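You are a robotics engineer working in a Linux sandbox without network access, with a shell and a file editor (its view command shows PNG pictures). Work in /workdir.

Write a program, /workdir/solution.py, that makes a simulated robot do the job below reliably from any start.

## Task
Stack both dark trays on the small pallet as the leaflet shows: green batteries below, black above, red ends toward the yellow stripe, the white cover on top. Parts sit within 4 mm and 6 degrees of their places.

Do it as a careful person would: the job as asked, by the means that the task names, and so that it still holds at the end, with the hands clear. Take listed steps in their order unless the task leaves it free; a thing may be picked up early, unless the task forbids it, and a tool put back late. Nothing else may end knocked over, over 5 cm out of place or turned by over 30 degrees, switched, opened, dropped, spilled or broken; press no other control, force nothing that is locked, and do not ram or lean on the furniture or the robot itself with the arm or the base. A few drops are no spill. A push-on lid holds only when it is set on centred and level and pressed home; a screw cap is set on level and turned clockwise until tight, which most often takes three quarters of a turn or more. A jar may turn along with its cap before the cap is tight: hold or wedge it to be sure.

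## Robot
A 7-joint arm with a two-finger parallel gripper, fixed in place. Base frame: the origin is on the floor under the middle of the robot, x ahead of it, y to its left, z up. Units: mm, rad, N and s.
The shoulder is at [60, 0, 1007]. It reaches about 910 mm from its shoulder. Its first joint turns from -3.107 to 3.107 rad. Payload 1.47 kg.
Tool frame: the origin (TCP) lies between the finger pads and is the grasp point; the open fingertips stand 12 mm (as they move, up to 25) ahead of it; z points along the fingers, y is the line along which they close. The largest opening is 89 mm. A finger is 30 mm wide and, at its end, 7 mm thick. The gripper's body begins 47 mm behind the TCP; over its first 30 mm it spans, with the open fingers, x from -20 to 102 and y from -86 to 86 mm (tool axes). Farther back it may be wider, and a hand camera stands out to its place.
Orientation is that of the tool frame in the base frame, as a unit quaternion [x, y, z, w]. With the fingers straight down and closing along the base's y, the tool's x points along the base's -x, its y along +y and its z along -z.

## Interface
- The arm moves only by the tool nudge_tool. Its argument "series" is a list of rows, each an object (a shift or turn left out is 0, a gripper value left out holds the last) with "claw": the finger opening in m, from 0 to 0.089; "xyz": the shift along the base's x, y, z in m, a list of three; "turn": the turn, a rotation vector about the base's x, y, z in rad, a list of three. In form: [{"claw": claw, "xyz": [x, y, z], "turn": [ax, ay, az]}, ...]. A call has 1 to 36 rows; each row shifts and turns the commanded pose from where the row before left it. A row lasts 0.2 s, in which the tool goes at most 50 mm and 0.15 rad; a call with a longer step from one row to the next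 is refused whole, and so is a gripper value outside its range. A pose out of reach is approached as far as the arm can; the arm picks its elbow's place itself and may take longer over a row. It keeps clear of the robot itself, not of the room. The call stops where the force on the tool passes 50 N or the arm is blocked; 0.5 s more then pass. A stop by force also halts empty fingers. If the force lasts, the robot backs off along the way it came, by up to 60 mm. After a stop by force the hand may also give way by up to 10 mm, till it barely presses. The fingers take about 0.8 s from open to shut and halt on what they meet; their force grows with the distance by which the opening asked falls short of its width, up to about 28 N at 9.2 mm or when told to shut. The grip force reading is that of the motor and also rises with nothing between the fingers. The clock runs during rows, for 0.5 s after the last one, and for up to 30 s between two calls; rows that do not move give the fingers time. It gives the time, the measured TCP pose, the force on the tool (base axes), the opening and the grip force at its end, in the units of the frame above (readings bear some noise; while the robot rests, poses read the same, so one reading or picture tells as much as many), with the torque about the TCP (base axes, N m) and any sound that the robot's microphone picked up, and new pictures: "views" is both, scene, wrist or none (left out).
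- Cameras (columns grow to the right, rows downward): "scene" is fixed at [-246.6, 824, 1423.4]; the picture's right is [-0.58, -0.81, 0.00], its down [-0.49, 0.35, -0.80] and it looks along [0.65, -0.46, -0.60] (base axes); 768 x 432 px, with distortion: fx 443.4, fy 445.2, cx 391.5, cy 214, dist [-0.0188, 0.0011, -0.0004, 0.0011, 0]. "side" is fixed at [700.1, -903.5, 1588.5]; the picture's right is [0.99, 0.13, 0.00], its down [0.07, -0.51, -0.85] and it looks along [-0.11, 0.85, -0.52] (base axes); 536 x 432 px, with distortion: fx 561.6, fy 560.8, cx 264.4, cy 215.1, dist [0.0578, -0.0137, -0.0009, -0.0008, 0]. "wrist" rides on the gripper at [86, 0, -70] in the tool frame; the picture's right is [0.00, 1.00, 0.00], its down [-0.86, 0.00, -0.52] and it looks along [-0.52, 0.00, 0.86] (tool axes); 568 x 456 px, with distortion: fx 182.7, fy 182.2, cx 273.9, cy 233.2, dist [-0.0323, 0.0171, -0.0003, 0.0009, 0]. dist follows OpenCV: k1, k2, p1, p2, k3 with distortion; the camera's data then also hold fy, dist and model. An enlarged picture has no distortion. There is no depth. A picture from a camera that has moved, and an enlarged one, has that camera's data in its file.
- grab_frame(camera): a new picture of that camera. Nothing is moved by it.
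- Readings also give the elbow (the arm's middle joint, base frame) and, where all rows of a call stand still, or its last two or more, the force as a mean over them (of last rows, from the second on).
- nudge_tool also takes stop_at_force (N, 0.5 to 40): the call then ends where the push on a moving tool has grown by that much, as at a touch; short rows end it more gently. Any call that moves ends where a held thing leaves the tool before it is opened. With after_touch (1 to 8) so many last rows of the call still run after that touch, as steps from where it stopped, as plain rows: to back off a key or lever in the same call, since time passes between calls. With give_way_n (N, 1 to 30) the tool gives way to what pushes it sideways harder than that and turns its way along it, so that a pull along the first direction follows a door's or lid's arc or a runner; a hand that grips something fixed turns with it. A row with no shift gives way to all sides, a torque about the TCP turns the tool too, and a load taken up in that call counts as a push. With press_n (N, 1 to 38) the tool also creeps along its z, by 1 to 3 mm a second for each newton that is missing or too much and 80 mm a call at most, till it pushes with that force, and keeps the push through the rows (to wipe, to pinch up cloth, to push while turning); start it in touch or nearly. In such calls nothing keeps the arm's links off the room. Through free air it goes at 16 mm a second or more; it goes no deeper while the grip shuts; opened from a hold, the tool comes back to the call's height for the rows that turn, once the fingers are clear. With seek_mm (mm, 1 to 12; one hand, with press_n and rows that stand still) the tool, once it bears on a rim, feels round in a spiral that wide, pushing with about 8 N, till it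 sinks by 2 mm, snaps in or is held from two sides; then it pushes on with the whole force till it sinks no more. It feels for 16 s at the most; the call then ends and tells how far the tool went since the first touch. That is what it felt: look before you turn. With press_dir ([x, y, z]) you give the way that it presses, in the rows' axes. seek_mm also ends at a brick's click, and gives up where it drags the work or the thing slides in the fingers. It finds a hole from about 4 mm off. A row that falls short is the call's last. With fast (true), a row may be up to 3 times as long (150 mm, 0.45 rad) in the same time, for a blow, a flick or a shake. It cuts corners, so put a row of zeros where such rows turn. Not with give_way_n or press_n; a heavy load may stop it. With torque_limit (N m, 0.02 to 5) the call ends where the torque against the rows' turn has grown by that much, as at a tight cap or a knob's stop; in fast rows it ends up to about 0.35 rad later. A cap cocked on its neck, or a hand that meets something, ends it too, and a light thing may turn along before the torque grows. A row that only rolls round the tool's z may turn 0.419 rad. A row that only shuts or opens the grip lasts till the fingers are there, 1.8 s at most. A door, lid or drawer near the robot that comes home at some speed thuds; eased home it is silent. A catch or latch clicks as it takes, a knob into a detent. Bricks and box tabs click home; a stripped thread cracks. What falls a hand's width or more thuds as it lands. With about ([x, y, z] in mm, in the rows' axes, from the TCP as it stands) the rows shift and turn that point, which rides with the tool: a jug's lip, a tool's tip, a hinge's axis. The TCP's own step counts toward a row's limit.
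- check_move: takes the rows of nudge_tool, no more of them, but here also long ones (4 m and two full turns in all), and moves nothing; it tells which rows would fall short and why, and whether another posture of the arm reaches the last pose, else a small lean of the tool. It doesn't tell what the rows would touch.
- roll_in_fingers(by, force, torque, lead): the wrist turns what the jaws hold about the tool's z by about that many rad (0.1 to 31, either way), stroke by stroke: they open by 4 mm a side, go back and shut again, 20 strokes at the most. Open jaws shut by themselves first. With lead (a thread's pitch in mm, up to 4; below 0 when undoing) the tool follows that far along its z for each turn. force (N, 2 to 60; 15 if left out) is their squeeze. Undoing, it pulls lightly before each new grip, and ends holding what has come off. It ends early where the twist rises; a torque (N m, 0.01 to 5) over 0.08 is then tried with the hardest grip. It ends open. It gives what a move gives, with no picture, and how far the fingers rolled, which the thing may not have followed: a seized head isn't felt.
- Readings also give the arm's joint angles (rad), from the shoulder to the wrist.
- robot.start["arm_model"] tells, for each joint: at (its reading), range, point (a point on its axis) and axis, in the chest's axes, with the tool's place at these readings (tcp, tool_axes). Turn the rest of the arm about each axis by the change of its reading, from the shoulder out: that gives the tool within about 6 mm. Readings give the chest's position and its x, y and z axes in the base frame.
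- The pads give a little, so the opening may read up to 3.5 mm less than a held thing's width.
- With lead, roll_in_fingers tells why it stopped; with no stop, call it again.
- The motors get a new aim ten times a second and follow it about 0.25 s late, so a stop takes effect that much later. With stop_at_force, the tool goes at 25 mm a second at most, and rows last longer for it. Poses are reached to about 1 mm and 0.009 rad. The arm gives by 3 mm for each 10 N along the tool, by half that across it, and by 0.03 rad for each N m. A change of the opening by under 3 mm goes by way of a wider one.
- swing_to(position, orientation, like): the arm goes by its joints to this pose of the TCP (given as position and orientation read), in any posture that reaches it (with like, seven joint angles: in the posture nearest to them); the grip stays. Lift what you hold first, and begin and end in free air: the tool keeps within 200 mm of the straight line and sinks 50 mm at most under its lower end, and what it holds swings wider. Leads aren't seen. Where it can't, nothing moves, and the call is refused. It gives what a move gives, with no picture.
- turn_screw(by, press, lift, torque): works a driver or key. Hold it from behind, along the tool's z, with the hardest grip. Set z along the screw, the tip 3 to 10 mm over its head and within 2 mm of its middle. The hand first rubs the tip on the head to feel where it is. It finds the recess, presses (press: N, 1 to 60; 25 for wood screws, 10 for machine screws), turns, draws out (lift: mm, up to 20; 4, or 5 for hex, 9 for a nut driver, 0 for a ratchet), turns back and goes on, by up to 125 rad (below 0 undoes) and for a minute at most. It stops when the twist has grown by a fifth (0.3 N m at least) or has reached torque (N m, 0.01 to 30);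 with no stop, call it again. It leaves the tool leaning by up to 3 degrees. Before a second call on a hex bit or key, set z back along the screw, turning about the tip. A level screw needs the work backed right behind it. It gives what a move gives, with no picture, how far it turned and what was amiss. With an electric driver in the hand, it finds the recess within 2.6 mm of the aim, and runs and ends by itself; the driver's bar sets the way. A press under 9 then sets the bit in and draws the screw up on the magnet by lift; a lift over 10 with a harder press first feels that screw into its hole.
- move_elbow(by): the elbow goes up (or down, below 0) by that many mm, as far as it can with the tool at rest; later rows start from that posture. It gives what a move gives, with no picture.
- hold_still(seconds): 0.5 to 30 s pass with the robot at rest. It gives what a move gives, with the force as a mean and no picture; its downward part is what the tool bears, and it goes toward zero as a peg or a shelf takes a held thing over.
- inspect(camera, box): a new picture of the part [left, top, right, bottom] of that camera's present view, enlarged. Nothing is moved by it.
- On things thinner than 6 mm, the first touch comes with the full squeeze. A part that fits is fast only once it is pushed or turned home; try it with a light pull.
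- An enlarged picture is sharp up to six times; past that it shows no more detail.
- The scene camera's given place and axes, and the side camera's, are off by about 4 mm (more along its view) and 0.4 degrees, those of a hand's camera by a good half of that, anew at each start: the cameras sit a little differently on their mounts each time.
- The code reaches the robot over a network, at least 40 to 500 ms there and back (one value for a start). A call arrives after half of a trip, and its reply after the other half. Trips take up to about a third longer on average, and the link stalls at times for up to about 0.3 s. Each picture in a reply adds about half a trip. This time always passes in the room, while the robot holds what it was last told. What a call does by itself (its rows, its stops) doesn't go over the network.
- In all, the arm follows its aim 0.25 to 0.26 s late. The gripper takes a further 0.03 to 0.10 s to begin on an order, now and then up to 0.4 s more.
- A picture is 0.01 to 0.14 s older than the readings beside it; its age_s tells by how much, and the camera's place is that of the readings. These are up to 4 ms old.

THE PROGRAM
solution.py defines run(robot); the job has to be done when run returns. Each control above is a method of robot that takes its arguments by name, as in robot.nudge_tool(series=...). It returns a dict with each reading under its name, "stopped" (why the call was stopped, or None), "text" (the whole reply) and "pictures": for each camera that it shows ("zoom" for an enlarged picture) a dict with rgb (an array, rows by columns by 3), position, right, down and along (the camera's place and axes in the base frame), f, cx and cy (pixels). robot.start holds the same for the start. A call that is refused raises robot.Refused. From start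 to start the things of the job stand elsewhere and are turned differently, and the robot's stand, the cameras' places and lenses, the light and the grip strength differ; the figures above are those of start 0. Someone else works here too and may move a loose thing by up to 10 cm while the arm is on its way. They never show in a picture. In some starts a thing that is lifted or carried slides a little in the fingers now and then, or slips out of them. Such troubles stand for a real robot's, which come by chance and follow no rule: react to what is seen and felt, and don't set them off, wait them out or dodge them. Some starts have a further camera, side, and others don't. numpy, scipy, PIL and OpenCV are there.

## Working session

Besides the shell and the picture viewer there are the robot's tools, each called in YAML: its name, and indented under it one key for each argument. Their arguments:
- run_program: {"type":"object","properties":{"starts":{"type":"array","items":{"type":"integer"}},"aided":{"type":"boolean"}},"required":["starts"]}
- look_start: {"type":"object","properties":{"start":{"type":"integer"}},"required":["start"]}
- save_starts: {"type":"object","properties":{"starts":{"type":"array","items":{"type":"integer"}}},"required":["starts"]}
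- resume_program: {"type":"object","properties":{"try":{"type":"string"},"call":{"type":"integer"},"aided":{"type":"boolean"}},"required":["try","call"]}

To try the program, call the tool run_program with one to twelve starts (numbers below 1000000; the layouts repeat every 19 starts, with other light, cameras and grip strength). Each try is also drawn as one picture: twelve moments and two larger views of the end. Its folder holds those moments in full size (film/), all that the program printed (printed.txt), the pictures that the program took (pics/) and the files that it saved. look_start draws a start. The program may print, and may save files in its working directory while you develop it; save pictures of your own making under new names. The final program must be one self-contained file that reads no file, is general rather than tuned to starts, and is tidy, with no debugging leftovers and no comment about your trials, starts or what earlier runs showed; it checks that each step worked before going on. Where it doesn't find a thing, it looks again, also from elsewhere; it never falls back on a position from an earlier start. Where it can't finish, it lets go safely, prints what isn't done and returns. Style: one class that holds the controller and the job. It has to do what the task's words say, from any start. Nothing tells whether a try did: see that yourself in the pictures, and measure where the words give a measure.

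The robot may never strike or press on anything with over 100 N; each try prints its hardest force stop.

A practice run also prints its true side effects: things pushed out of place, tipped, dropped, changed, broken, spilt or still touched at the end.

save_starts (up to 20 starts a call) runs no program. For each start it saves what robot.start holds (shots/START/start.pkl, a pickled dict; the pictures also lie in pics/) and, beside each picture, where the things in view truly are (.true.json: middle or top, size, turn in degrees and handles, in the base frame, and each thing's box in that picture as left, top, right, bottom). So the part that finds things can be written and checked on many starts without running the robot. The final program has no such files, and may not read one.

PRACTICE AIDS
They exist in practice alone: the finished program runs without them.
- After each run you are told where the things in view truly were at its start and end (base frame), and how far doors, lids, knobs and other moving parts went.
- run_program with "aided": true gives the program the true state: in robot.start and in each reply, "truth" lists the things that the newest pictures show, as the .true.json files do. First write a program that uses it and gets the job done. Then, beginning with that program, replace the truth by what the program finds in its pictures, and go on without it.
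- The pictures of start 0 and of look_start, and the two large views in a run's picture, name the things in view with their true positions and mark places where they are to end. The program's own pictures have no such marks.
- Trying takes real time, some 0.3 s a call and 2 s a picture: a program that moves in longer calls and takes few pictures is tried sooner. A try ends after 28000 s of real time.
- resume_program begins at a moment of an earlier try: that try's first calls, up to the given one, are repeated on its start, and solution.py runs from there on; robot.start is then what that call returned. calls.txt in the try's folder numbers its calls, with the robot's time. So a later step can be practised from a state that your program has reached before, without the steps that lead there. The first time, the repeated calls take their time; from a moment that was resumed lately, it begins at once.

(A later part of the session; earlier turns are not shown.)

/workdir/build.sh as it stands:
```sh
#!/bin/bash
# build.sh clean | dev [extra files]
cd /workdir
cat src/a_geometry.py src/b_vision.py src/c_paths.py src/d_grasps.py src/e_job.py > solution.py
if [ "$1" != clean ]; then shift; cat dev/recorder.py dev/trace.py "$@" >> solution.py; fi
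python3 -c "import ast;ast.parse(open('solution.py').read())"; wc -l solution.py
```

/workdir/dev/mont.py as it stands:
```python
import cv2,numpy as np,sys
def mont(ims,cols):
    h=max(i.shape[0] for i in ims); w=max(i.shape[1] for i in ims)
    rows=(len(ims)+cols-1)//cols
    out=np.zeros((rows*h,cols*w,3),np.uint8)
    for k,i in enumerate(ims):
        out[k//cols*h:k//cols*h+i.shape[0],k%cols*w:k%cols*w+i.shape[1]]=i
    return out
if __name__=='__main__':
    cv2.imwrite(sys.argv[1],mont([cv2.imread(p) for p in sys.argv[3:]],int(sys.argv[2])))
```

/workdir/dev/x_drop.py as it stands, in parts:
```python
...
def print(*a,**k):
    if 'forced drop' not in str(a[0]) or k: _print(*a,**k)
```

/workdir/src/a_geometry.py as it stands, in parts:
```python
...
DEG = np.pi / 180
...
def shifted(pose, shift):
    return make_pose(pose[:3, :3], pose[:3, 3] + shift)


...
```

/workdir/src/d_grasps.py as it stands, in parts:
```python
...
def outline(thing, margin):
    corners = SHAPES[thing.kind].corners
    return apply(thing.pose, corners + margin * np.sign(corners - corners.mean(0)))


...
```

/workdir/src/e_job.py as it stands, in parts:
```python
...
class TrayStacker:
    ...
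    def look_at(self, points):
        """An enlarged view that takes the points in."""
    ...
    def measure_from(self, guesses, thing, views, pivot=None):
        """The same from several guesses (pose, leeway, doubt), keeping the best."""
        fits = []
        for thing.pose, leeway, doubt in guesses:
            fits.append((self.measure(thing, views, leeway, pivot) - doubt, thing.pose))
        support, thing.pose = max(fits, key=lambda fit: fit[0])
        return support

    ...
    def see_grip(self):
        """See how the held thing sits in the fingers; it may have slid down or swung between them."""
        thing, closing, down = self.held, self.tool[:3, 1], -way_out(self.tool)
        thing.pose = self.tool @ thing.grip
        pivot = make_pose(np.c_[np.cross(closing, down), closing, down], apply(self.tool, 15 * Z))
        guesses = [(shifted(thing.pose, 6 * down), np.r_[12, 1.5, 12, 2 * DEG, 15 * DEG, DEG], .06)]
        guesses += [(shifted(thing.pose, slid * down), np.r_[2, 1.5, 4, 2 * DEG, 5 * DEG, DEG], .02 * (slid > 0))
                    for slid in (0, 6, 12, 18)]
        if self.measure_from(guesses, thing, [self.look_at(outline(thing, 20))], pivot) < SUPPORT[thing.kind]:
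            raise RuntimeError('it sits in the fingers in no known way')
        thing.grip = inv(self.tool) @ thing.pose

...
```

```bash
cd /workdir && cat src/b_vision.py
```

```text
# ---------------------------------------------------------------- pictures

def camera_pose(picture):
    u, _, v = np.linalg.svd(np.c_[picture['right'], picture['down'], picture['along']])
    return make_pose(u @ v, picture['position'])


def make_view(picture, mount=np.eye(4), hand=None, bench=BENCH):
    """A picture with its camera, put right by mount.

    hand is the (shape, pose) that blocks the view, bench the bench's colour as this camera sees it.
    """
    rgb = np.asarray(picture['rgb'], np.float32)
    return Record(rgb=rgb, smooth=cv2.GaussianBlur(rgb / 100, (0, 0), .8), hand=hand, bench=bench, colours=None,
                  pose=camera_pose(picture) @ mount, size=np.array(rgb.shape[1::-1]),
                  focal=np.array([picture['f'], picture.get('fy', picture['f'])]),
                  centre=np.array([picture['cx'], picture['cy']]), dist=picture.get('dist'))


def project(view, points):
    local = (points - view.pose[:3, 3]) @ view.pose[:3, :3]
    depth = np.maximum(local[..., 2], 1)
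    x, y = local[..., 0] / depth, local[..., 1] / depth
    if view.dist is not None:
        k1, k2, p1, p2, k3 = view.dist
        r = x * x + y * y
        capped = np.minimum(r, 5)
        gain = 1 + capped * (k1 + capped * (k2 + capped * k3))
        x, y = (x * gain + 2 * p1 * x * y + p2 * (r + 2 * x * x),
                y * gain + 2 * p2 * x * y + p1 * (r + 2 * y * y))
    return np.stack([x, y], -1) * view.focal + view.centre


def ramp(values, zero, one):
    return np.clip((values - zero) / (one - zero), 0, 1)


COLOURS = ('red', 'green', 'yellow', 'dark', 'white', 'paper', 'pale', 'bright', 'bench', 'shown')


def colour_maps(view):
    """For each of COLOURS a map of how well each pixel belongs to it, judged against the bench's colour."""
    if view.colours is None:
        shown = np.ones(view.rgb.shape[:2], np.uint8)
        if view.hand:
            shape, pose = view.hand
            for low, high in zip(shape.low, shape.high):
                pixels = project(view, apply(pose, list(product(*np.linspace(low, high, 5).T))))
                cv2.fillConvexPoly(shown, cv2.convexHull(pixels.clip(-3000, 3000).astype(np.int32)), 0)
        r, g, b = ((cv2.GaussianBlur(view.rgb, (0, 0), .6) + 4) / np.add(view.bench, 4)).transpose(2, 0, 1)
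        tint, warmth = (cv2.GaussianBlur(np.log(ratio), (0, 0), .8) for ratio in (g / np.sqrt(r * b), r / b))
        plain = (shown > 0) & (g > .6) & (abs(tint) < .015) & (abs(warmth) < .06)
        exposure = np.median(g[plain]) if plain.sum() > 4000 else 1
        light = (r + g + b) / 3 / exposure
        maps = dict(red=ramp(r / np.maximum(g, b), 1.35, 1.8),
                    green=ramp(g / np.maximum(r, b), 1.1, 1.25),
                    yellow=ramp(np.minimum(r, 1.2 * g) / b, 1.6, 2.2) * ramp(g / r, 1.3, 1.1),
                    dark=ramp(np.maximum(np.maximum(r, g), b) / exposure, .68, .52) * ramp(tint, .3, .15),
                    white=ramp(abs(tint + .06), .04, .02) * ramp(light, .7, .9) * ramp(warmth, .11, .06),
                    paper=ramp(abs(tint + .04), .028, .018) * ramp(light, .6, .75),
                    pale=ramp(light, .5, .7) * ramp(abs(tint), .3, .15),
                    bright=ramp(light, .7, 1.1) * ramp(abs(tint), .3, .15),
                    bench=ramp(tint, -.024, -.012) * ramp(tint, .08, .05) * ramp(light, .45, .6), shown=shown)
        view.colours = np.pad(np.array([maps[name] * shown for name in COLOURS], np.float32),
                              ((0, 0), (1, 1), (1, 1)))
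    return view.colours


def colour_at(view, colour, points):
    pixels = np.clip(project(view, points) + 1.5, 0, view.size + 1).astype(int)
    return colour_maps(view)[colour, pixels[..., 1], pixels[..., 0]]


def bench_colour(views, pallet):
    """The bench's colour in these views, taken round the pallet."""
    points = apply(pallet, [(x, y, 0) for x, y in product(range(-180, 181, 15), range(-60, 136, 15))
                            if abs(x) > 160 or y > 100])
    samples = []
    for view in views:
        pixels = project(view, points).astype(int)
        pixels = pixels[((pixels >= 0) & (pixels < view.size)).all(1)]
        samples += list(cv2.blur(view.rgb, (5, 5))[pixels[:, 1], pixels[:, 0]] + 4)
    samples = np.array(samples)
    samples = samples[samples.min(1) > .7 * np.percentile(samples.min(1), 75)]
    red, blue = np.median(samples[:, [0, 2]] / samples[:, 1:2], 0)
    return np.median(samples[:, 1]) * np.array([red, 1, blue]) - 4


def bare_places(views, centre, span, room, count):
    """Places within the span of centre where the bench is seen bare for this much room; the handiest first."""
    line = np.arange(-600, 601, 10)
    grid = np.stack(np.meshgrid(line, line, [0]), -1)[:, :, 0] + centre
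    bare = np.max([colour_at(view, COLOURS.index('bench'), grid) for view in views], 0) > .5
    clear = 10 * cv2.distanceTransform(cv2.medianBlur(bare.astype(np.uint8), 3), cv2.DIST_L2, 5)
    worth = np.minimum(clear, room + 60) - abs(radius_of(grid) - HANDY_RADIUS) / 4
    worth[(clear < room) | (norm(grid - centre, axis=-1) > span)] = -np.inf
    places = []
    while worth.max() > -np.inf and len(places) < count:
        places.append(grid.reshape(-1, 3)[worth.argmax()])
        worth[norm(grid - places[-1], axis=-1) < room] = -np.inf
    return places


# ---------------------------------------------------------------- finding standing things by their colours

def patch(xs, ys, z, colour, weight, under=None, count=(6, 4)):
    """Points of a pattern; with under, a point counts only where its whole column has the colour."""
    places = list(product(np.linspace(*xs, count[0]), np.linspace(*ys, count[1])))
    return [(x, y, z, x, y, z if under is None else under, COLOURS.index(colour), weight / len(places))
            for x, y in places]


def frame(x, y, z, colour, weight, under=None, count=(8, 5)):
    """The same, round a rectangle."""
    return (patch((-x, x), (-y, y), z, colour, weight / 2, under, (count[0], 2)) +
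            patch((-x, x), (-.8 * y, .8 * y), z, colour, weight / 2, under, (2, count[1])))


def make_pattern(points, turns, step, rest=np.eye(4), period=2 * np.pi, spread=1):
    """A pattern whose first patch, spread steps wide, anchors the search; rest is the thing's pose on a level place."""
    rows = np.array(points)
    colour = rows[:, 6].astype(int)
    anchor = rows[:np.argmax(np.r_[(rows[:, 6:] != rows[0, 6:]).any(1), True])]
    return Record(top=rows[:, :3], bottom=rows[:, 3:6], colour=colour, weight=rows[:, 7], step=step, rest=rest,
                  spread=spread, anchor=anchor[:, :3].mean(0), yaws=np.arange(turns) * period / turns)


def battery_pattern(body, other):
    return make_pattern(patch((-43, -32), (-6, 6), 58, 'red', .3, count=(3, 3)) +
                        patch((-22, 24), (-8, 8), 57, body, .35, count=(6, 3)) +
                        patch((-22, 24), (-8, 8), 57, other, -.35, count=(4, 2)) +
                        patch((-20, 44), (-9, 9), 51, 'bench', -.3, count=(6, 2)) +
                        patch((34, 41), (0, 0), 57, 'bright', .15, count=(3, 1)) +
                        frame(55, 19, 54, 'bench', .2) + frame(45, 9, 3, 'bench', -.3) +
                        patch((-37, -37), (-17, 17), 58, 'red', -.2, count=(1, 2)), 60, 3)


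def leaflet_pattern():
    rest = make_pose(turn(-LEAFLET_LEAN * X))
    rows = np.array(patch((-203, 203), (7, 7), 0, 'paper', .5, count=(14, 1)) +
                    patch((-203, 203), (20, 120), 0, 'paper', .5, count=(2, 8)) +
                    patch((-200, 200), (-9, -9), 0, 'bench', .3, count=(14, 1)) +
                    patch((-200, 200), (-9, -9), 0, 'paper', -.3, count=(14, 1)) +
                    patch((-220, 220), (20, 120), 0, 'paper', -.5, count=(2, 8)))
    rows[:, :3] = rows[:, 3:6] = apply(rest, rows[:, [0, 2, 1]])
    return make_pattern(rows, 90, 10, rest)


PATTERNS = {
    'pallet': make_pattern(patch((-90, 90), (-75, -75), 41, 'yellow', .4, count=(9, 1)) +
                           frame(120, 60, 40, 'green', .3) + patch((-90, 90), (-40, 40), 40, 'green', .3) +
                           frame(140, 90, 40, 'green', -.5, under=20) +
                           patch((-108, 108), (-75, -75), 41, 'yellow', -.1, count=(2, 1)), 90, 5),
    'tray': make_pattern(patch((-80, 80), (-40, 40), 20, 'dark', .3) +
                         frame(104, 59, 33, 'dark', .5, under=10) +
                         patch((-107, 107), (-62, 62), 75, 'dark', .2, under=45, count=(2, 2)) +
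                         frame(119, 74, 33, 'dark', -.6, under=8), 24, 11, period=np.pi, spread=4),
    'cover': make_pattern(patch((-80, 80), (-40, 40), 12, 'white', .4) + frame(104, 59, 12, 'white', .6) +
                          frame(117, 72, 12, 'white', -.7), 24, 11, period=np.pi, spread=4),
    'green': battery_pattern('green', 'dark'),
    'black': battery_pattern('dark', 'green'),
    'leaflet': leaflet_pattern(),
}


def pattern_scores(view, pattern, anchors, yaw):
    axes = turn(yaw * Z)
    places = (anchors - axes @ pattern.anchor)[:, None].astype(np.float32)
    values = colour_at(view, pattern.colour, places + pattern.top @ axes.T)
    column = (pattern.top != pattern.bottom).any(1)
    if column.any():
        below = colour_at(view, pattern.colour[column], places + pattern.bottom[column] @ axes.T)
        values[:, column] = np.minimum(values[:, column], below)
    return values @ pattern.weight


def match_pattern(view, pattern, centre, radius, least=.5, most=6):
    """Poses within the radius of centre, and on its level, where the pattern's colours fit; best first."""
    span = radius + norm(pattern.anchor[:2])
    line = np.arange(-span, span, pattern.step)
    grid = np.stack(np.meshgrid(line, line, [pattern.anchor[2]], indexing='ij'), -1)[:, :, 0] + centre
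    anchors = grid[cv2.blur(colour_at(view, pattern.colour[0], grid), (pattern.spread,) * 2) > .6]
    if not len(anchors):
        return []
    scores = np.array([pattern_scores(view, pattern, anchors, yaw) for yaw in pattern.yaws])
    yaws, scores = pattern.yaws[scores.argmax(0)], scores.max(0)
    nearby = np.array(list(product(range(-2, 3), range(-2, 3), [0]))) * pattern.step / 3
    found = []
    while scores.max() > least - .2 and len(found) < most:
        best = scores.argmax()
        scores[norm(anchors - anchors[best], axis=1) < 6 * pattern.step] = -1
        fine_yaws = yaws[best] + np.arange(-2, 3) * pattern.yaws[1] / 3
        fine = np.array([pattern_scores(view, pattern, anchors[best] + nearby, yaw) for yaw in fine_yaws])
        k, j = np.nonzero(fine > fine.max() - .01)
        yaw = fine_yaws[k].mean()
        place = anchors[best] + nearby[j].mean(0) - turn(yaw * Z) @ pattern.anchor
        if fine.max() > least and norm(place - centre) < radius:
            found.append((fine.max(), level_pose(place, yaw) @ pattern.rest))
    return sorted(found, key=lambda match: -match[0])


# ---------------------------------------------------------------- fitting a shape to its edges

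def visible_edges(view, shape, pose, others):
    """The shape's edge points that show in the view, with the change of colour expected across them."""
    eye, axes = view.pose[:3, 3], pose[:3, :3]
    points, first, second = apply(pose, shape.points), shape.first @ axes.T, shape.second @ axes.T
    rays, pixels = unit(points - eye), project(view, points)
    facing = np.array([dots(first, rays) < 0, dots(second, rays) < 0])
    keep = facing.any(0) & ((pixels > 4) & (pixels < view.size - 5)).all(1)
    points, first, second, rays, bevel = (a[keep] for a in (points, first, second, rays, shape.bevel))
    contour = ~facing.all(0)[keep]
    along = np.cross(first, second)
    across = unit(np.cross(along, rays))
    across *= np.where(dots(across, first + second) < 0, -1, 1)[:, None]
    probes = unit(np.vstack([points, points + .4 * across, points - .4 * across]) - eye)
    depth, colour = cast_all([(shape, pose)] + others + ([view.hand] if view.hand else []), eye, probes)
    depth, colour = depth.reshape(3, -1), colour.reshape(3, -1, 3) / 100
    contrast, distance = colour[1] - colour[2], norm(points - eye, axis=1)
    keep = (depth[0] > distance - .3) & (depth[1] > distance - 2) & (norm(contrast, axis=1) > .1)
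    share = np.where(contour, dots(across, first) < dots(across, second), .5)[:, None]
    points = points - bevel[:, None] * (share * first + (1 - share) * second)
    return Record(points=apply(inv(pose), points[keep]), along=along[keep] @ axes, across=across[keep] @ axes,
                  contrast=unit(contrast[keep]),
                  weight=(np.minimum(norm(contrast, axis=1) / 2, 1) * np.where(contour, 1, .4))[keep])


def edge_profiles(view, edges, pose, reach):
    """How strongly the picture shows each edge at 25 offsets across it, from -reach to reach."""
    points = apply(pose, edges.points)
    pixels = project(view, points)
    slopes = np.stack([project(view, points + .1 * axis) - pixels for axis in np.eye(3)], 2) * 10
    along = unit(np.einsum('nij,nj->ni', slopes, edges.along @ pose[:3, :3].T))
    across = np.c_[-along[:, 1], along[:, 0]]
    direction = np.einsum('ni,nij->nj', across, slopes)
    side = np.sign(dots(direction, edges.across @ pose[:3, :3].T))[:, None]
    scale = norm(direction, axis=1)
    spacing = np.maximum(reach * scale / 12, .25)
    line = pixels[:, None] + (np.arange(-12, 13) * spacing[:, None])[..., None] * (across * side)[:, None]
    half = (across * side * np.maximum(spacing * .7, 1)[:, None])[:, None]
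    change = sum(sign * cv2.remap(view.smooth, (line + sign * half + shift * along[:, None]).astype(np.float32),
                                  None, cv2.INTER_LINEAR, borderMode=cv2.BORDER_REPLICATE)
                 for sign in (-1, 1) for shift in (-1, 1)) / 2
    return Record(points=points, direction=unit(direction * side), spacing=spacing / scale, pixel=1 / scale,
                  strength=np.einsum('nkc,nc->nk', change, edges.contrast))


def edge_offsets(profiles):
    """Where each edge lies in its profile (mm), and how sure that is."""
    strength, each = profiles.strength, np.arange(len(profiles.strength))
    peak = (strength * np.exp(-.5 * (np.arange(-12, 13) / 10) ** 2)).argmax(1).clip(1, 23)
    a, b, c = strength[each, peak - 1], strength[each, peak], strength[each, peak + 1]
    good = (b > .03) & (b >= a - .1 * b) & (b >= c - .1 * b)
    fine = np.clip(.5 * (a - c) / np.minimum(a - 2 * b + c, -1e-6), -1, 1)
    return (peak - 12 + fine) * profiles.spacing, np.where(good, b / (abs(b) + .12), 0)


def motion_slopes(profiles, frame_pose):
    """How far each edge moves for a shift along, or a turn about, the axes of a frame."""
    axes, arms = frame_pose[:3, :3], profiles.points - frame_pose[:3, 3]
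    return np.c_[profiles.direction @ axes, np.cross(arms, profiles.direction) @ axes]


def motion(step):
    return make_pose(turn(step[3:]), step[:3])


def fit_pose(views, shape, pose, leeway, others=(), pivot=None):
    """Fit a shape to the pictures' edges. Returns its pose and the share of its edges that were found.

    leeway is how far the first guess may be off: three shifts and three turns in the frame pivot.
    """
    pivot = make_pose(place=pose[:3, 3]) if pivot is None else pivot
    leeway, guess, total = np.maximum(leeway, 1e-6), pose, np.zeros(6)
    random = np.random.default_rng(0)
    lever = norm(apply(pose, shape.corners) - pivot[:3, 3], axis=1).max()
    widest = max(leeway[:3].max(), .7 * lever * leeway[3:].max())
    support = 0.0
    searches = [share for share in (1, .45, .2) if share * widest > 1.2]
    for stage, size in enumerate(searches + [2.0, 1.5, 1.2, 1.0]):
        if stage <= len(searches):
            sets = [(view, visible_edges(view, shape, pose, list(others))) for view in views]
            sets = [(view, edges) for view, edges in sets if len(edges.points) > 8]
            if not sets:
                return guess, 0.0
            weight = np.concatenate([edges.weight for _, edges in sets])
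        reach = 1.6 * size * widest if stage < len(searches) else size
        each = [vars(edge_profiles(view, edges, pose, reach)) for view, edges in sets]
        profiles = Record(**{key: np.concatenate([one[key] for one in each]) for key in each[0]})
        slopes = motion_slopes(profiles, pivot)
        if stage < len(searches):
            some = random.permutation(len(weight))[:500]
            steps = np.vstack([np.zeros(6), random.uniform(-1, 1, (3000, 6)) * leeway * size])
            cells = np.rint(steps @ (slopes / profiles.spacing[:, None])[some].T).clip(-13, 13).astype(int) + 13
            votes = profiles.strength[some].clip(0)
            votes = np.pad(votes / (votes + .15) * weight[some, None], ((0, 0), (1, 1)))
            step = steps[votes[np.arange(len(some)), cells].sum(1).argmax()]
        else:
            offsets, sure = edge_offsets(profiles)
            tolerance = np.maximum(size / 2.5, .6 * profiles.pixel)
            step = np.zeros(6)
            for _ in range(3):
                trust = weight * sure / (1 + ((offsets - slopes @ step) / tolerance) ** 2) ** 2
                step = np.linalg.solve(slopes.T @ (slopes * trust[:, None]) + np.diag(leeway ** -2),
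                                       slopes.T @ (trust * offsets) - total * leeway ** -2)
            support = weight @ ((sure > .3) & (abs(offsets - slopes @ step) < 1.5 * tolerance)) / weight.sum()
        total = total + step
        pose = pivot @ motion(total) @ inv(pivot) @ guess
    return pose, support


def fit_mount(views, shape, pose):
    """Fit a shape at rest together with the error in the hand camera's mounting, which it puts right."""
    mount = np.eye(4)
    stiffness = np.diag(np.r_[1e-3, 1e-3, 1e-3, 1e9, 1e9, 1, .02, .02, .02, 2e3, 2e3, 2e3])
    for reach in (7, 6, 5, 4, 3, 2, 1.5, 1.2, 1.2, 1.2):
        pivot, normal, pull = make_pose(place=pose[:3, 3]), stiffness.copy(), np.zeros(12)
        for view in views:
            edges = visible_edges(view, shape, pose, [])
            if len(edges.points) > 8:
                profiles = edge_profiles(view, edges, pose, reach)
                offsets, sure = edge_offsets(profiles)
                slopes = np.c_[motion_slopes(profiles, pivot), -motion_slopes(profiles, view.pose)]
                trust = edges.weight * sure / (1 + (2.5 * offsets / reach) ** 2) ** 2
                normal += slopes.T @ (slopes * trust[:, None])
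                pull += slopes.T @ (trust * offsets)
        step = np.linalg.solve(normal, pull)
        pose, mount = pivot @ motion(step[:6]) @ inv(pivot) @ pose, mount @ motion(step[6:])
        for view in views:
            view.pose = view.pose @ motion(step[6:])
    return pose, mount


# ---------------------------------------------------------------- finding a thing however it lies

SEARCH_DISTANCE = 280.0
LOOKS = {RED: ('red', 4), METAL: ('pale', 4), BARCODE: ('pale', 6), GREEN: ('green', 1), LABEL: ('green', 1),
         WHITE: ('white', 1)}       # how a part shows, and how telling that is; all others are dark
MARKS = {'tray': [('dark', (0, 0, 20))], 'cover': [('white', (0, 0, 12))],
         'green': [('red', (-37.5, 0, 56)), ('green', (0, 0, 29))],
         'black': [('red', (-37.5, 0, 56)), ('dark', (0, 0, 29))]}
SKETCHES = dict(SHAPES, tray=make_shape([((-110, 110), (-65, 65), (7, 36), DARK, 0)] + [
    ((s * 88, s * 110), (t * 45, t * 65), (36, 80), DARK, 0) for s, t in product((-1, 1), repeat=2)]))


def make_evidence(view, bodies, cell):
    """For each colour, how much each cell of an enlarged view speaks for something besides the known bodies.

    A cell is that many mm wide at the distance of a search.
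    """
    count = (view.size * SEARCH_DISTANCE / view.focal / cell).astype(int)
    pixels = (np.dstack(np.meshgrid(*map(np.arange, count))) + .5) * view.size / count - .5
    rays = unit(np.dstack([(pixels - view.centre) / view.focal, np.ones(count[::-1])]) @ view.pose[:3, :3].T)
    depth, drawn = cast_all(bodies, view.pose[:3, 3], rays.reshape(-1, 3))
    drawn = cv2.resize(drawn.reshape(rays.shape).astype(np.float32), view.size.tolist(),
                       interpolation=cv2.INTER_NEAREST)
    expected = colour_maps(Record(rgb=drawn, hand=None, bench=BENCH, colours=None))
    seen = colour_maps(view)
    maps = seen * (1.6 - .85 * maximum_filter(expected, (1, 11, 11))) - .6 * seen[COLOURS.index('shown')]
    cells = [cv2.resize(one[1:-1, 1:-1], count.tolist(), interpolation=cv2.INTER_AREA).ravel() for one in maps]
    return Record(view=view, maps=maps, cells=np.array(cells), cell=cell, depth=depth,
                  rays=rays.reshape(-1, 3).astype(np.float32))


def explained(evidence, kind, axes, places):
    """How much of the evidence the thing would explain at each of many poses, as a share of its own size."""
    shape, total = SKETCHES[kind], 0
    names, stress = zip(*(LOOKS.get(tuple(colour), ('dark', 1)) for colour in shape.colour))
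    radius, axes = norm(np.ptp(shape.corners, axis=0)) / 2, axes.astype(np.float32)
    for one in evidence:
        offsets = one.view.pose[:3, 3] - places
        centres = (axes @ shape.corners.mean(0) - offsets).astype(np.float32)
        guess, cell = np.nonzero(centres @ one.rays.T > np.sqrt(abs(dots(centres, centres) - radius ** 2))[:, None])
        origins = np.einsum('ni,nij->jn', offsets, axes).astype(np.float32)[:, guess]
        rays = np.einsum('ni,nij->jn', one.rays[cell], axes[guess])
        hit = entries(shape.corners[:1], shape.corners[-1:], origins, rays)[1][0] < one.depth[cell] + 4
        enter = entries(shape.low, shape.high, origins.compress(hit, 1), rays.compress(hit, 1))[1]
        gains = (one.cells[[COLOURS.index(name) for name in names]] * np.c_[list(stress)])[enter.argmin(0), cell[hit]]
        gains *= enter.min(0) < one.depth[cell[hit]] + 4
        total += np.bincount(guess[hit], gains, len(places)) * one.cell ** 2
    return total / len(evidence) / (np.pi * radius ** 2)


def first_guesses(evidence, kind, centre, count):
    """Poses round centre that put one of the thing's marks where its colour is seen; half of them lie flat."""
    random, axes, places = np.random.default_rng(0), np.empty((0, 3, 3)), np.empty((0, 3))
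    spots = centre + random.uniform((-220, -220, 0), (220, 220, 260), (400000, 3))
    pixels = [np.clip(project(one.view, spots) + 1.5, 0, one.view.size + 1).astype(int).T for one in evidence]
    for colour, mark in MARKS[kind]:
        votes = sum(one.maps[COLOURS.index(colour), y, x].clip(0) for one, (x, y) in zip(evidence, pixels))
        if votes.max() > 1.3:
            odds = votes.astype(float) ** 5
            least_up = .5 if kind in ('tray', 'cover') else -1
            angles = random.uniform((0, least_up, 0), (2 * np.pi, 1, 2 * np.pi), (count, 3))
            angles[:, 1] = np.arccos(angles[:, 1])
            angles[::2, :2] = np.round(angles[::2, :2] / (np.pi / 2)) * np.pi / 2
            turned = Rotation.from_euler('zxz', angles).as_matrix()
            axes = np.vstack([axes, turned])
            places = np.vstack([places, random.choice(spots, count, p=odds / odds.sum()) - turned @ mark])
    return axes, places


def ground_under(bodies, centre):
    """A function that gives the height of the bench or the known bodies at places near centre."""
    line, sky = np.arange(-300, 300, 3), centre + 20000 * Z
    rays = unit(np.stack(np.meshgrid(line, line, [0], indexing='ij'), -1).reshape(-1, 3) + centre - sky)
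    heights = np.maximum(sky[2] + cast_all(bodies, sky, rays)[0] * rays[:, 2], centre[2]).reshape(len(line), -1)
    heights = cv2.erode(heights, np.ones((3, 3)))
    return lambda x, y: heights[tuple(((a - b + 301.5) / 3).clip(0, 199).astype(int) for a, b in zip((x, y), centre))]


def likely_poses(views, bodies, kind, centre, count=6):
    """Scored poses round centre, which lies on the bench, that best explain the colours; bred from many guesses."""
    corners, random = SHAPES[kind].corners, np.random.default_rng(0)
    size, core = norm(np.ptp(corners, axis=0)), corners.mean(0)
    coarse, fine = ([make_evidence(view, bodies, size / cells) for view in views] for cells in (11, 20))
    axes, places = first_guesses(fine, kind, centre, 4000)
    ground, probes = ground_under(bodies, centre), np.array(list(product(*np.linspace(corners[0], corners[-1], 3).T)))
    for spread in (.24, .18, .13, .1, .075, .055, .04, .03, 0) if len(axes) else ():
        outlines = axes @ probes.T + places[..., None]
        sunk = np.maximum(ground(outlines[:, 0], outlines[:, 1]) - outlines[:, 2] - 4, 0).mean(1)
        scores = explained(coarse if spread > .09 else fine, kind, axes, places)
        rank, leaders = scores + .06 * abs(axes[:, 2]).max(1) - sunk / 25, []
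        while len(leaders) < count + 200 * spread and rank.max() > -np.inf:
            leaders.append(rank.argmax())
            rank[norm(outlines - outlines[leaders[-1]], axis=1).mean(1) < size / 6] = -np.inf
        if not spread:
            return [(scores[k], make_pose(axes[k], places[k])) for k in leaders]
        parents = np.tile(leaders, 30)
        noise = random.normal(0, spread, (len(parents), 6)) * (np.arange(len(parents)) >= len(leaders))[:, None]
        middles = outlines.mean(2)[parents] + noise[:, :3] * size / 4
        axes = turn(noise[:, 3:]) @ axes[parents]
        places = middles - axes @ core
    return []
```

```bash
cd /workdir && cat src/c_paths.py src/d_grasps.py; cat dev/t_grip2.py; cat dev/t_grip.py
```

```text
# ---------------------------------------------------------------- the arm's reach and its paths

SHOULDER = np.array([60.0, 0.0, 1007.0])
CAMERA = np.array([86.0, 0.0, -70.0])       # the wrist camera in the tool frame
HANDY_RADIUS = 540.0                        # here the hand can come down at any lean
WIDE_OPEN = 89.0


def azimuth(place):
    return heading(place - SHOULDER)


def radius_of(places):
    return norm((places - SHOULDER)[..., :2], axis=-1)


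def spare_reach(pose):
    """How much farther the arm could stretch with the tool at this pose."""
    fingers = pose[:3, 2]
    arm = pose[:3, 3] - 247 * fingers - SHOULDER
    along = arm @ fingers
    return 649 - np.hypot(along, norm(arm - along * fingers) - 76)


def wrist_is_bent(pose):
    """Whether the fingers point well below or beside the forearm's line; in line with it the wrist would flip."""
    fingers = pose[:3, 2]
    arm = pose[:3, 3] - 247 * fingers - SHOULDER
    arm -= 76 * unit(arm - (arm @ fingers) * fingers)
    length, ahead = np.clip(norm(arm), 60, 648), toward(heading(arm))
    pitch = np.arcsin(unit(arm)[2]) - np.arccos((length ** 2 + 351 ** 2 - 298 ** 2) / (2 * 351 * length)) - 12.7 * DEG
    return fingers @ (np.sin(pitch) * ahead - np.cos(pitch) * Z) + abs(fingers @ np.cross(Z, ahead)) / 2 > .15


def within_reach(pose, spare=12.0):
    """The pose, leaned outward about the TCP as far as it takes to reach it."""
    axis, leaned = np.cross(toward(azimuth(pose[:3, 3])), Z), pose
    for _ in range(20):
        missing = spare - spare_reach(leaned)
        if missing < .05:
            break
        leaned = make_pose(turn(missing / 260 * axis) @ leaned[:3, :3], pose[:3, 3])
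    return leaned


def straight(start, end, step, angle=.1):
    shift, swing = end[:3, 3] - start[:3, 3], turn_between(start, end)
    count = int(max(norm(shift) / step, norm(swing) / angle)) + 1
    return [make_pose(turn(share * swing) @ start[:3, :3], start[:3, 3] + share * shift)
            for share in np.arange(1, count + 1) / count]


def to_polar(pose, twist_near=0.0):
    """A tool pose as radius, azimuth, height, the hand's twist from facing outward, and its two tilts."""
    place = pose[:3, 3]
    yaw = np.arctan2(pose[1, 0] + pose[0, 1], pose[0, 0] - pose[1, 1])
    tilt = Rotation.from_matrix(fingers_down(yaw).T @ pose[:3, :3]).as_rotvec()
    twist = twist_near + wrap(yaw - azimuth(place) - twist_near)
    return np.r_[radius_of(place), azimuth(place), place[2], twist, tilt[:2]]


def from_polar(radius, angle, height, twist, tilt_x=0.0, tilt_y=0.0):
    return make_pose(fingers_down(angle + twist) @ turn([tilt_x, tilt_y, 0]),
                     np.r_[(SHOULDER + radius * toward(angle))[:2], height])


def curved(knots, step, angle=.1):
    """Tool poses along a line through polar knots; such a line never winds the wrist up."""
    poses = []
    for a, b in zip(knots, knots[1:]):
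        change = b - a
        length = norm([change[0], change[1] * max(a[0], b[0]), change[2]])
        count = int(np.ceil(max(length / step, norm([change[1] + change[3], *change[4:]]) / angle) - .01))
        poses += [within_reach(from_polar(*(a + change * (k + 1) / count))) for k in range(count)]
    return poses


def map_cells(points):
    return tuple((points[:, :2] / 5 + 250).clip(0, 499).astype(int).T)


def height_map(things, bench):
    """For each cell the top of what stands within 20 mm of it; the stack and the leaflet get a wider berth."""
    heights = np.full((500, 500), bench)
    for thing in things:
        points = apply(thing.pose, SHAPES[thing.kind].points)
        np.maximum.at(heights, map_cells(points), points[:, 2] + 9 * (thing.fixed or points[:, 2].min() > bench + 30))
    return cv2.dilate(heights, cv2.getStructuringElement(cv2.MORPH_ELLIPSE, (9, 9)))


def arch(knots, points, heights, floor):
    """Raise polar knots till the points (tool frame) pass over the heights and the floor, with ramps between."""
    knots = knots.copy()
    for knot in knots:
        for _ in range(4):
            places = apply(within_reach(from_polar(*knot)), points)
            lack = (np.maximum(heights[map_cells(places)], floor) - places[:, 2]).max() + 16
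            if lack < 1:
                break
            knot[2] += lack
    way = np.r_[0, np.hypot(np.diff(knots[:, 0]), np.diff(knots[:, 1]) * knots[1:, 0]).cumsum()]
    knots[:, 2] = (knots[:, 2] - 1.5 * abs(way[:, None] - way)).max(1)
    return knots


def looking_at(target, axes, distance, slant=12 * DEG):
    """The tool pose whose camera has the target in the open part of its view; it leans out if it must."""
    for lean in np.arange(0, 60, 2) * DEG:
        leaned = turn(lean * np.cross(toward(azimuth(target)), Z)) @ axes
        pose = make_pose(leaned, target - leaned @ (CAMERA + distance * np.array([-np.sin(slant), 0, np.cos(slant)])))
        if spare_reach(pose) > 15:
            break
    return pose


# ---------------------------------------------------------------- grasps and places

STEEPEST = np.cos(56 * DEG)     # the fingers never lean more than this from straight down
ENTRY = {'tray': 8, 'cover': 8, 'green': 14, 'black': 14}     # how deep each kind sinks into its place


def grasps_on(top, closing, width, room, depth, slides, leans, cost=0.0, give=1.0, up=Z):
    """Grasps from above on a rib of this width, as tool poses in the thing's frame.

    The fingers open by room more than the width and reach depth below top. They may slide along the rib,
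    lean along it (degrees; above 0 the camera rises) and stand up to give degrees askew.
    """
    grasps = []
    for side, slide, lean in product((1, -1), slides, np.multiply(leans, DEG)):
        along = np.cross(side * closing, -up)
        axes = np.c_[along, side * closing, -up] @ turn(lean * Y)
        tip = top + slide * along - (depth - 14 * abs(np.sin(lean))) * up
        grasps.append(Record(pose=make_pose(axes, tip - fingertip(width) * axes[:, 2]), width=width, up=up,
                             opening=min(width + room, WIDE_OPEN), give=give * DEG,
                             cost=cost + abs(slide - 12 * np.sin(lean)) / 20 + abs(lean) * 3))
    return grasps


def tray_grasps():
    leans = range(0, 36, 5)
    grasps = grasps_on(25.2 * Z, X, 83.6, 6, 10, (-30, -15, 0), leans)
    for side in (-1, 1):
        grasps += grasps_on(25.2 * Z + side * 25 * X, X, 33.6, 6, 10, (-30, -15, 0), leans, cost=1.5)
        grasps += grasps_on(39 * Z + side * 63 * Y, Y, 4, 11, 13, (-30, -15, 0, 15), leans, cost=4)
    return grasps


def battery_grasps():
    """Grasps on a battery with any face up. Those that lean far turn it over; shallow pinches pull it from a jam."""
    half, grasps = np.array([48, 12.5, 29]), []
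    for face, closing, deep, shallow in ((Z, Y, 32, 16), (X, Y, 48, 25), (Y, Z, 21, 14)):
        slides = np.array([-.8, -.5, -.25, 0, .25, .5, .8]) * (half @ (1 - face - closing))
        for up in (face, -face):
            rib = 29 * Z + half * up, closing, 2 * half @ closing
            for depth, room, cost in ((deep, 14, 0), (deep, 7, 1), (shallow, 14, 3), (shallow, 7, 4)):
                grasps += grasps_on(*rib, room, depth, slides, (-45, -15, -8, 0, 8, 16, 24, 38, 45, 52), cost, 10, up)
            grasps += grasps_on(*rib, 4, 9, slides, (-8, 0, 8), 9, 10, up)
    return grasps


GRASPS = {'tray': tray_grasps(), 'green': battery_grasps(), 'black': battery_grasps(),
          'cover': grasps_on(37.5 * Z, Y, 16.4, 16, 21, (-15, 0, 15), (0, 10, 20, 30))}


def strain(tool):
    """Grows as the hand twists toward the end of its last joint's travel or points back at the robot."""
    twist = abs(to_polar(tool)[3]) / DEG
    return twist / 400 + max(twist - 130, 0) / 20 + 3 * max(-tool[:3, 2] @ toward(azimuth(tool[:3, 3])), 0)


def can_hold(tool):
    """Whether the arm can hold the tool at this pose, with the fingers steep enough to work from above."""
    return -tool[2, 2] > STEEPEST and spare_reach(tool) > 10 and wrist_is_bent(tool)


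def can_carry(start, end):
    return all(wrist_is_bent(shifted(tool, 50 * Z)) for tool in curved([to_polar(start), to_polar(end)], 200, .5))


def way_out(tool):
    """The steepest direction in which the open fingers can slide off what stands between them."""
    return unit(Z - tool[2, 1] * tool[:3, 1])


def resting_poses(kind, place, up):
    """Poses, turned all round, of a thing that rests at a place with this face up and can be righted from there."""
    axes = turn(np.cross(up, Z) * np.pi / 2)
    corners = SHAPES[kind].corners @ axes.T
    rest = make_pose(axes, -np.r_[corners.mean(0)[:2], corners[:, 2].min()])
    poses = [level_pose(place, yaw * DEG) @ rest for yaw in range(0, 360, 30)]
    next_faces = np.array([Z] if up[0] else [X, -X])
    rightings = [grasp.pose for grasp in GRASPS[kind]
                 if grasp.up @ up > .9 and (next_faces @ -grasp.pose[:3, 2]).max() > .7]
    return [pose for pose in poses if up[2] or any(can_hold(pose @ righting) for righting in rightings)]


def both_ways(pose):
    return [pose, pose @ level_pose((0, 0, 0), np.pi)]


def middle(thing):
    return apply(thing.pose, SHAPES[thing.kind].corners.mean(0))


def outline(thing, margin):
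    corners = SHAPES[thing.kind].corners
    return apply(thing.pose, corners + margin * np.sign(corners - corners.mean(0)))


def extent(thing, direction):
    """How far it is from a thing's middle to its surface in this direction."""
    return 200 - cast(SHAPES[thing.kind], thing.pose, middle(thing) + 200 * direction, -direction[None])[0][0]


def farthest(points, direction):
    """The middle of those points that lie farthest in a direction."""
    reach = points @ direction
    return points[reach > reach.max() - 1.5].mean(0)


def touching(point, axes):
    """The tool pose with these axes whose shut fingertips rest on the point."""
    return make_pose(axes, point - farthest(hand_shape(0).points @ axes.T, -Z))


def apart(thing, other):
    return norm(middle(thing) - middle(other))


def clearance(shape, pose, things, but, limit):
    """The distance, up to the limit, from a shape to the nearest of the things but one."""
    for thing in things:
        if thing is not but:
            limit = gap(shape, pose, SHAPES[thing.kind], thing.pose, limit)
    return limit


def viewpoint(thing, tool, aside=0.0):
    """A tool pose from which to view a thing from above, with the hand twisted as at the given one."""
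    axes = fingers_down(to_polar(tool)[[1, 3]].sum())
    distance = 200 if thing.kind in ('green', 'black') else 250
    return looking_at(middle(thing) + aside * axes[:, 1], axes, distance, 16 * DEG)


def same_place(thing, other):
    """Whether two things of one build would overlap."""
    shape, local = SHAPES[thing.kind], apply(inv(thing.pose), middle(other))
    return ((shape.corners == SHAPES[other.kind].corners).all() and
            ((local > shape.corners[0] - 5) & (local < shape.corners[-1] + 5)).all())


def is_at(thing, goals, limit):
    """Whether a thing sits at one of the goals, with its middle at most limit aside and no corner perched."""
    goal = min(goals, key=lambda goal: norm(turn_between(goal, thing.pose)))
    off = outline(thing, 0) - apply(goal, SHAPES[thing.kind].corners)
    return max(norm(off.mean(0)[:2]), abs(off[:, 2]).max()) < limit and norm(turn_between(goal, thing.pose)) < 4 * DEG
import sys; A6=sys.argv[1:]; sys.argv=sys.argv[:1]
from t_grip import *
from multiprocessing import Pool
from itertools import groupby
J=TrayStacker(Record(start=pickle.load(open('shots/0/start.pkl','rb'))))
def go(d):
    log=load_log(d); out=[]
    for c,G in groupby(pickle.load(open(f'{d}/fits.pkl','rb')),key=lambda F:tuple(F['calls'])):
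        G=list(G)
        if len(c)!=1 or len(G)!=5 or G[0]['kind'] not in A6[0]: continue
        F=max(G,key=lambda F:F['guess'][2,3]); v,tool,T=fitview(log,F)
        if F['guess'][2,2]<.9: continue
        t=Record(kind=F['kind'],pose=F['guess'],grip=inv(tool)@F['guess'],fixed=False); m0=middle(t)
        X_=[x for x in T or [] if F['kind'] in x['name'] and norm(x['centre']-m0)<22]
        if not X_: continue
        x=X_[0]; J.tool,J.held=tool,t; J.things=[Record(kind=k,pose=p,fixed=True) for k,p in F['others']]+[t]; J.look_at=lambda p: v
        try: J.see_grip()
        except RuntimeError: out.append((d[5:],F['n'],t.kind,99,99,99,0,0)); continue
        e=middle(t)-x['centre']; out.append((d[5:],F['n'],t.kind,norm(e[:2]),e[2],np.arccos(min(t.pose[2,2],1))/DEG-x.get('tilt',0),m0[2]-x['centre'][2],x.get('tilt',0)))
    return out
if __name__=='__main__':
    with Pool(2) as p: O=sum(p.map(go,[d for a in A6[1:] for d in sorted(glob.glob(f'runs/{a}*'))],1),[])
    for o in O:
        if o[3]>2.3 or abs(o[4])>3 or abs(o[5])>2.5: print(*o[:3],np.array(o[3:]))
    for k in sorted({o[2] for o in O}):
        E=np.array([o[3:6] for o in O if o[2]==k and o[3]<99]); print(k,len(E),'rms',np.sqrt((E**2).mean(0)).round(2).tolist())
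import sys; A5=sys.argv[1:]; sys.argv=sys.argv[:1]
from t_loc import *
def fitview(log,F):
    c=F['calls'][0]; o=next(log[k][2] for k in range(c,-1,-1) if 'position' in log[k][2]); tool=make_pose(Rotation.from_quat(o['orientation']).as_matrix(),o['position'])
    return make_view(pic(log[c][2]['pictures']['zoom']),F['mount'],(hand_shape(round(o['width']),3),tool),F['bench']),tool,log[c][2].get('truth')
if __name__=='__main__':
    d='runs/'+A5[0]; log=load_log(d); FF={F['n']:F for F in pickle.load(open(f'{d}/fits.pkl','rb'))}; ims=[]
    for n in map(int,A5[1:]):
        F=FF[n]; v,tool,T=fitview(log,F); t=Record(kind=F['kind'],pose=F['pose'])
        x=min((x for x in T if F['kind'] in x['name']),key=lambda x:norm(x['centre']-middle(t))); print(n,middle(t),apply(F['guess'],28.8*Z),{k:x[k] for k in x if k in('centre','yaw','tilt')},v.rgb.shape)
        v.rgb=255*(v.rgb/255)**.6
        p=f'v/f_{len(ims)}.png'; cv2.imwrite(p,draw(v,[(SHAPES[F['kind']],F['pose'],(0,255,255))])); ims.append(p)
    os.system('python3 dev/mont.py v/m.png 3 '+' '.join(ims))
```

```bash
cd /workdir && export OMP_NUM_THREADS=1 && ./build.sh dev && time python3 dev/t_grip2.py black,green 015 017
```

```text
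1643 solution.py
015_start22 111 green [ 0.8 -2.3  3.9 -0.9  0. ]
015_start22 439 green [ 1.5 -3.9  4.1 -1.2  1. ]
015_start25 319 black [ 2.2 -0.6  2.8  0.3  1. ]
015_start27 187 green [ 1.3 -2.3  4.2 -0.6  0. ]
015_start28 171 green [ 0.6 -3.7  6.8 -1.   0. ]
015_start36 127 green [ 2.6 -1.7  2.6  0.8  0. ]
017_start23 96 green [ 1.  -3.   5.5  0.9  0. ]
017_start25 340 black [ 2.1 -1.1  3.5 -0.9  0. ]
017_start28 64 green [ 0.7 -2.7  4.9 -1.2  0. ]
black 81 rms [0.98, 0.66, 0.78]
green 98 rms [0.87, 0.96, 1.38]
real	0m37.643s
user	1m7.797s
sys	0m3.043s
```

```bash
cd /workdir && export OMP_NUM_THREADS=1 && python3 dev/t_grip.py 015_start28 171 && cp v/m.png v/m1.png && python3 dev/t_grip.py 017_start25 340 && cp v/m.png v/m2.png && python3 dev/mont.py v/m.png 2 v/m1.png v/m2.png; python3 -c "
import cv2;print(cv2.imread('v/m.png').shape)"
```

```text
171 [298.  615.9 796.4] [297.3 616.  795. ] {'centre': [297.0, 616.0, 796.0], 'yaw': 150.0, 'tilt': 0} (453, 568, 3)
340 [ 576.9 -222.7  918.8] [ 573.9 -222.8  919.1] {'centre': [575.0, -223.0, 920.0], 'yaw': 0.0, 'tilt': 0} (453, 568, 3)
(453, 3408, 3)
```

View /workdir/v/m1.png

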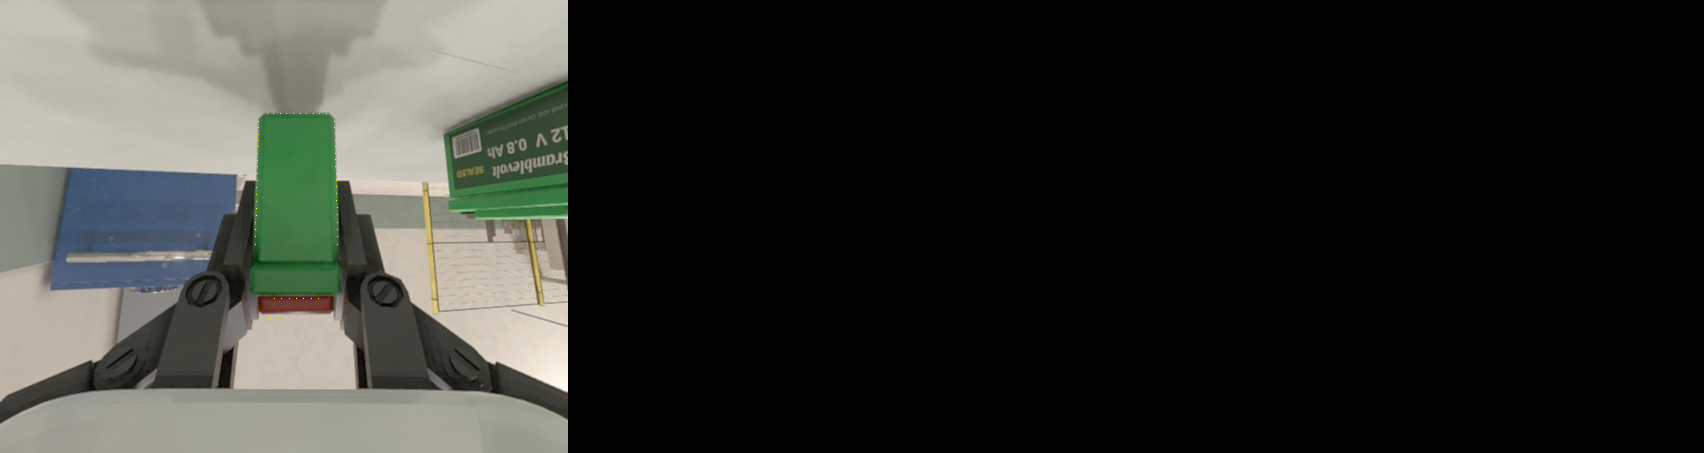

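```bash
cd /workdir && export OMP_NUM_THREADS=1 && python3 - <<'E'
import re
s=open('src/e_job.py').read()
old=s[s.index("        guesses = [(shifted(thing.pose, 6 * down), np.r_[12, 1.5, 12"):s.index("        if self.measure_from(guesses, thing, [self.look_at(outline(thing, 20))], pivot)")]
new='''        guesses = [(shifted(thing.pose, 6 * down), np.r_[12, 1.5, 12, 2 * DEG, 15 * DEG, DEG], .1)]
        guesses += [(shifted(thing.pose, slid * down), np.r_[2, 1.5, 4, 2 * DEG, swing * DEG, DEG],
                     .02 * (slid > 0) + swing / 80) for slid, swing in product((0, 6, 12, 18), (.3, 5))]
'''
open('src/e_job.py','w').write(s.replace(old,new))
E
sed -i 's/if o\[3\]>2.3 or abs(o\[4\])>3 or abs(o\[5\])>2.5:/if o[3]>2.3 or abs(o[4])>3 or abs(o[5])>2.5 or abs(o[6])>4 or o[7]>2:/' dev/t_grip2.py
./build.sh dev && time python3 dev/t_grip2.py black,green,tray,cover 015 017
```

```text
1643 solution.py
015_start20 55 tray [ 3.9 -0.  -0.4  0.7  1. ]
015_start22 439 green [ 1.5 -3.9  4.1 -1.2  1. ]
015_start22 447 green [0.5 0.1 0.3 5.9 0. ]
015_start23 110 green [ 0.6  0.4 -0.3  0.6  3. ]
015_start25 319 black [ 2.2 -0.6  2.8  0.3  1. ]
015_start27 37 tray [ 4.1 -0.1  0.1 -0.8  0. ]
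015_start27 42 tray [ 5.5 -0.3  0.1 -0.   2. ]
015_start27 47 tray [ 6.5  0.2 -0.8  0.2  1. ]
015_start27 52 tray [ 1.1 -0.3 -0.3 -0.6  3. ]
015_start27 245 green [ 0.7  0.3 -0.8  5.7  1. ]
015_start30 129 green [1.3 1.  0.4 4.4 0. ]
015_start30 137 tray [ 1.4 -0.3 -0.3  7.7  4. ]
015_start36 19 green [ 0.9  0.3 -0.5  7.5  1. ]
015_start36 127 green [ 2.6 -1.7  2.6  0.8  0. ]
015_start36 290 black [0.6 0.8 0.2 7.5 0. ]
015_start36 298 black [ 0.7 -0.2 -0.8  6.8  1. ]
017_start20 4 tray [ 1.2 -0.2  0.3  4.9  0. ]
017_start20 320 green [ 1.2 -0.5  0.2  2.1  4. ]
017_start25 264 green [ 0.7  0.3  0.5 11.3  0. ]
017_start25 272 green [1.1 0.6 0.5 5.1 0. ]
017_start25 285 tray [ 0.8 -0.5  0.2  5.1  0. ]
017_start25 340 black [ 2.1 -1.1  3.5 -0.9  0. ]
017_start25 345 black [ 0.9  2.5 -3.8 -0.9  4. ]
017_start25 353 black [ 0.5  0.5 -0.3  4.4  6. ]
017_start27 38 green [ 0.3 -0.4  0.3  4.1  0. ]
017_start27 196 black [ 0.8  0.2 -0.7  6.7  1. ]
017_start28 64 green [ 0.7 -2.7  4.9 -1.2  0. ]
017_start30 4 tray [2.3 0.8 0.2 1.4 0. ]
017_start30 20 green [ 0.8  1.3  1.1 20.4  0. ]
017_start31 374 black [ 0.4 -2.4 -4.7  1.   5. ]
017_start31 390 cover [ 0.7 -0.7  1.   8.6  0. ]
black 81 rms [1.05, 0.78, 0.96]
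cover 19 rms [0.96, 0.62, 0.9]
green 98 rms [0.92, 0.74, 0.82]
tray 42 rms [1.84, 0.37, 0.44]
real	2m21.650s
user	4m11.402s
sys	0m5.867s
```

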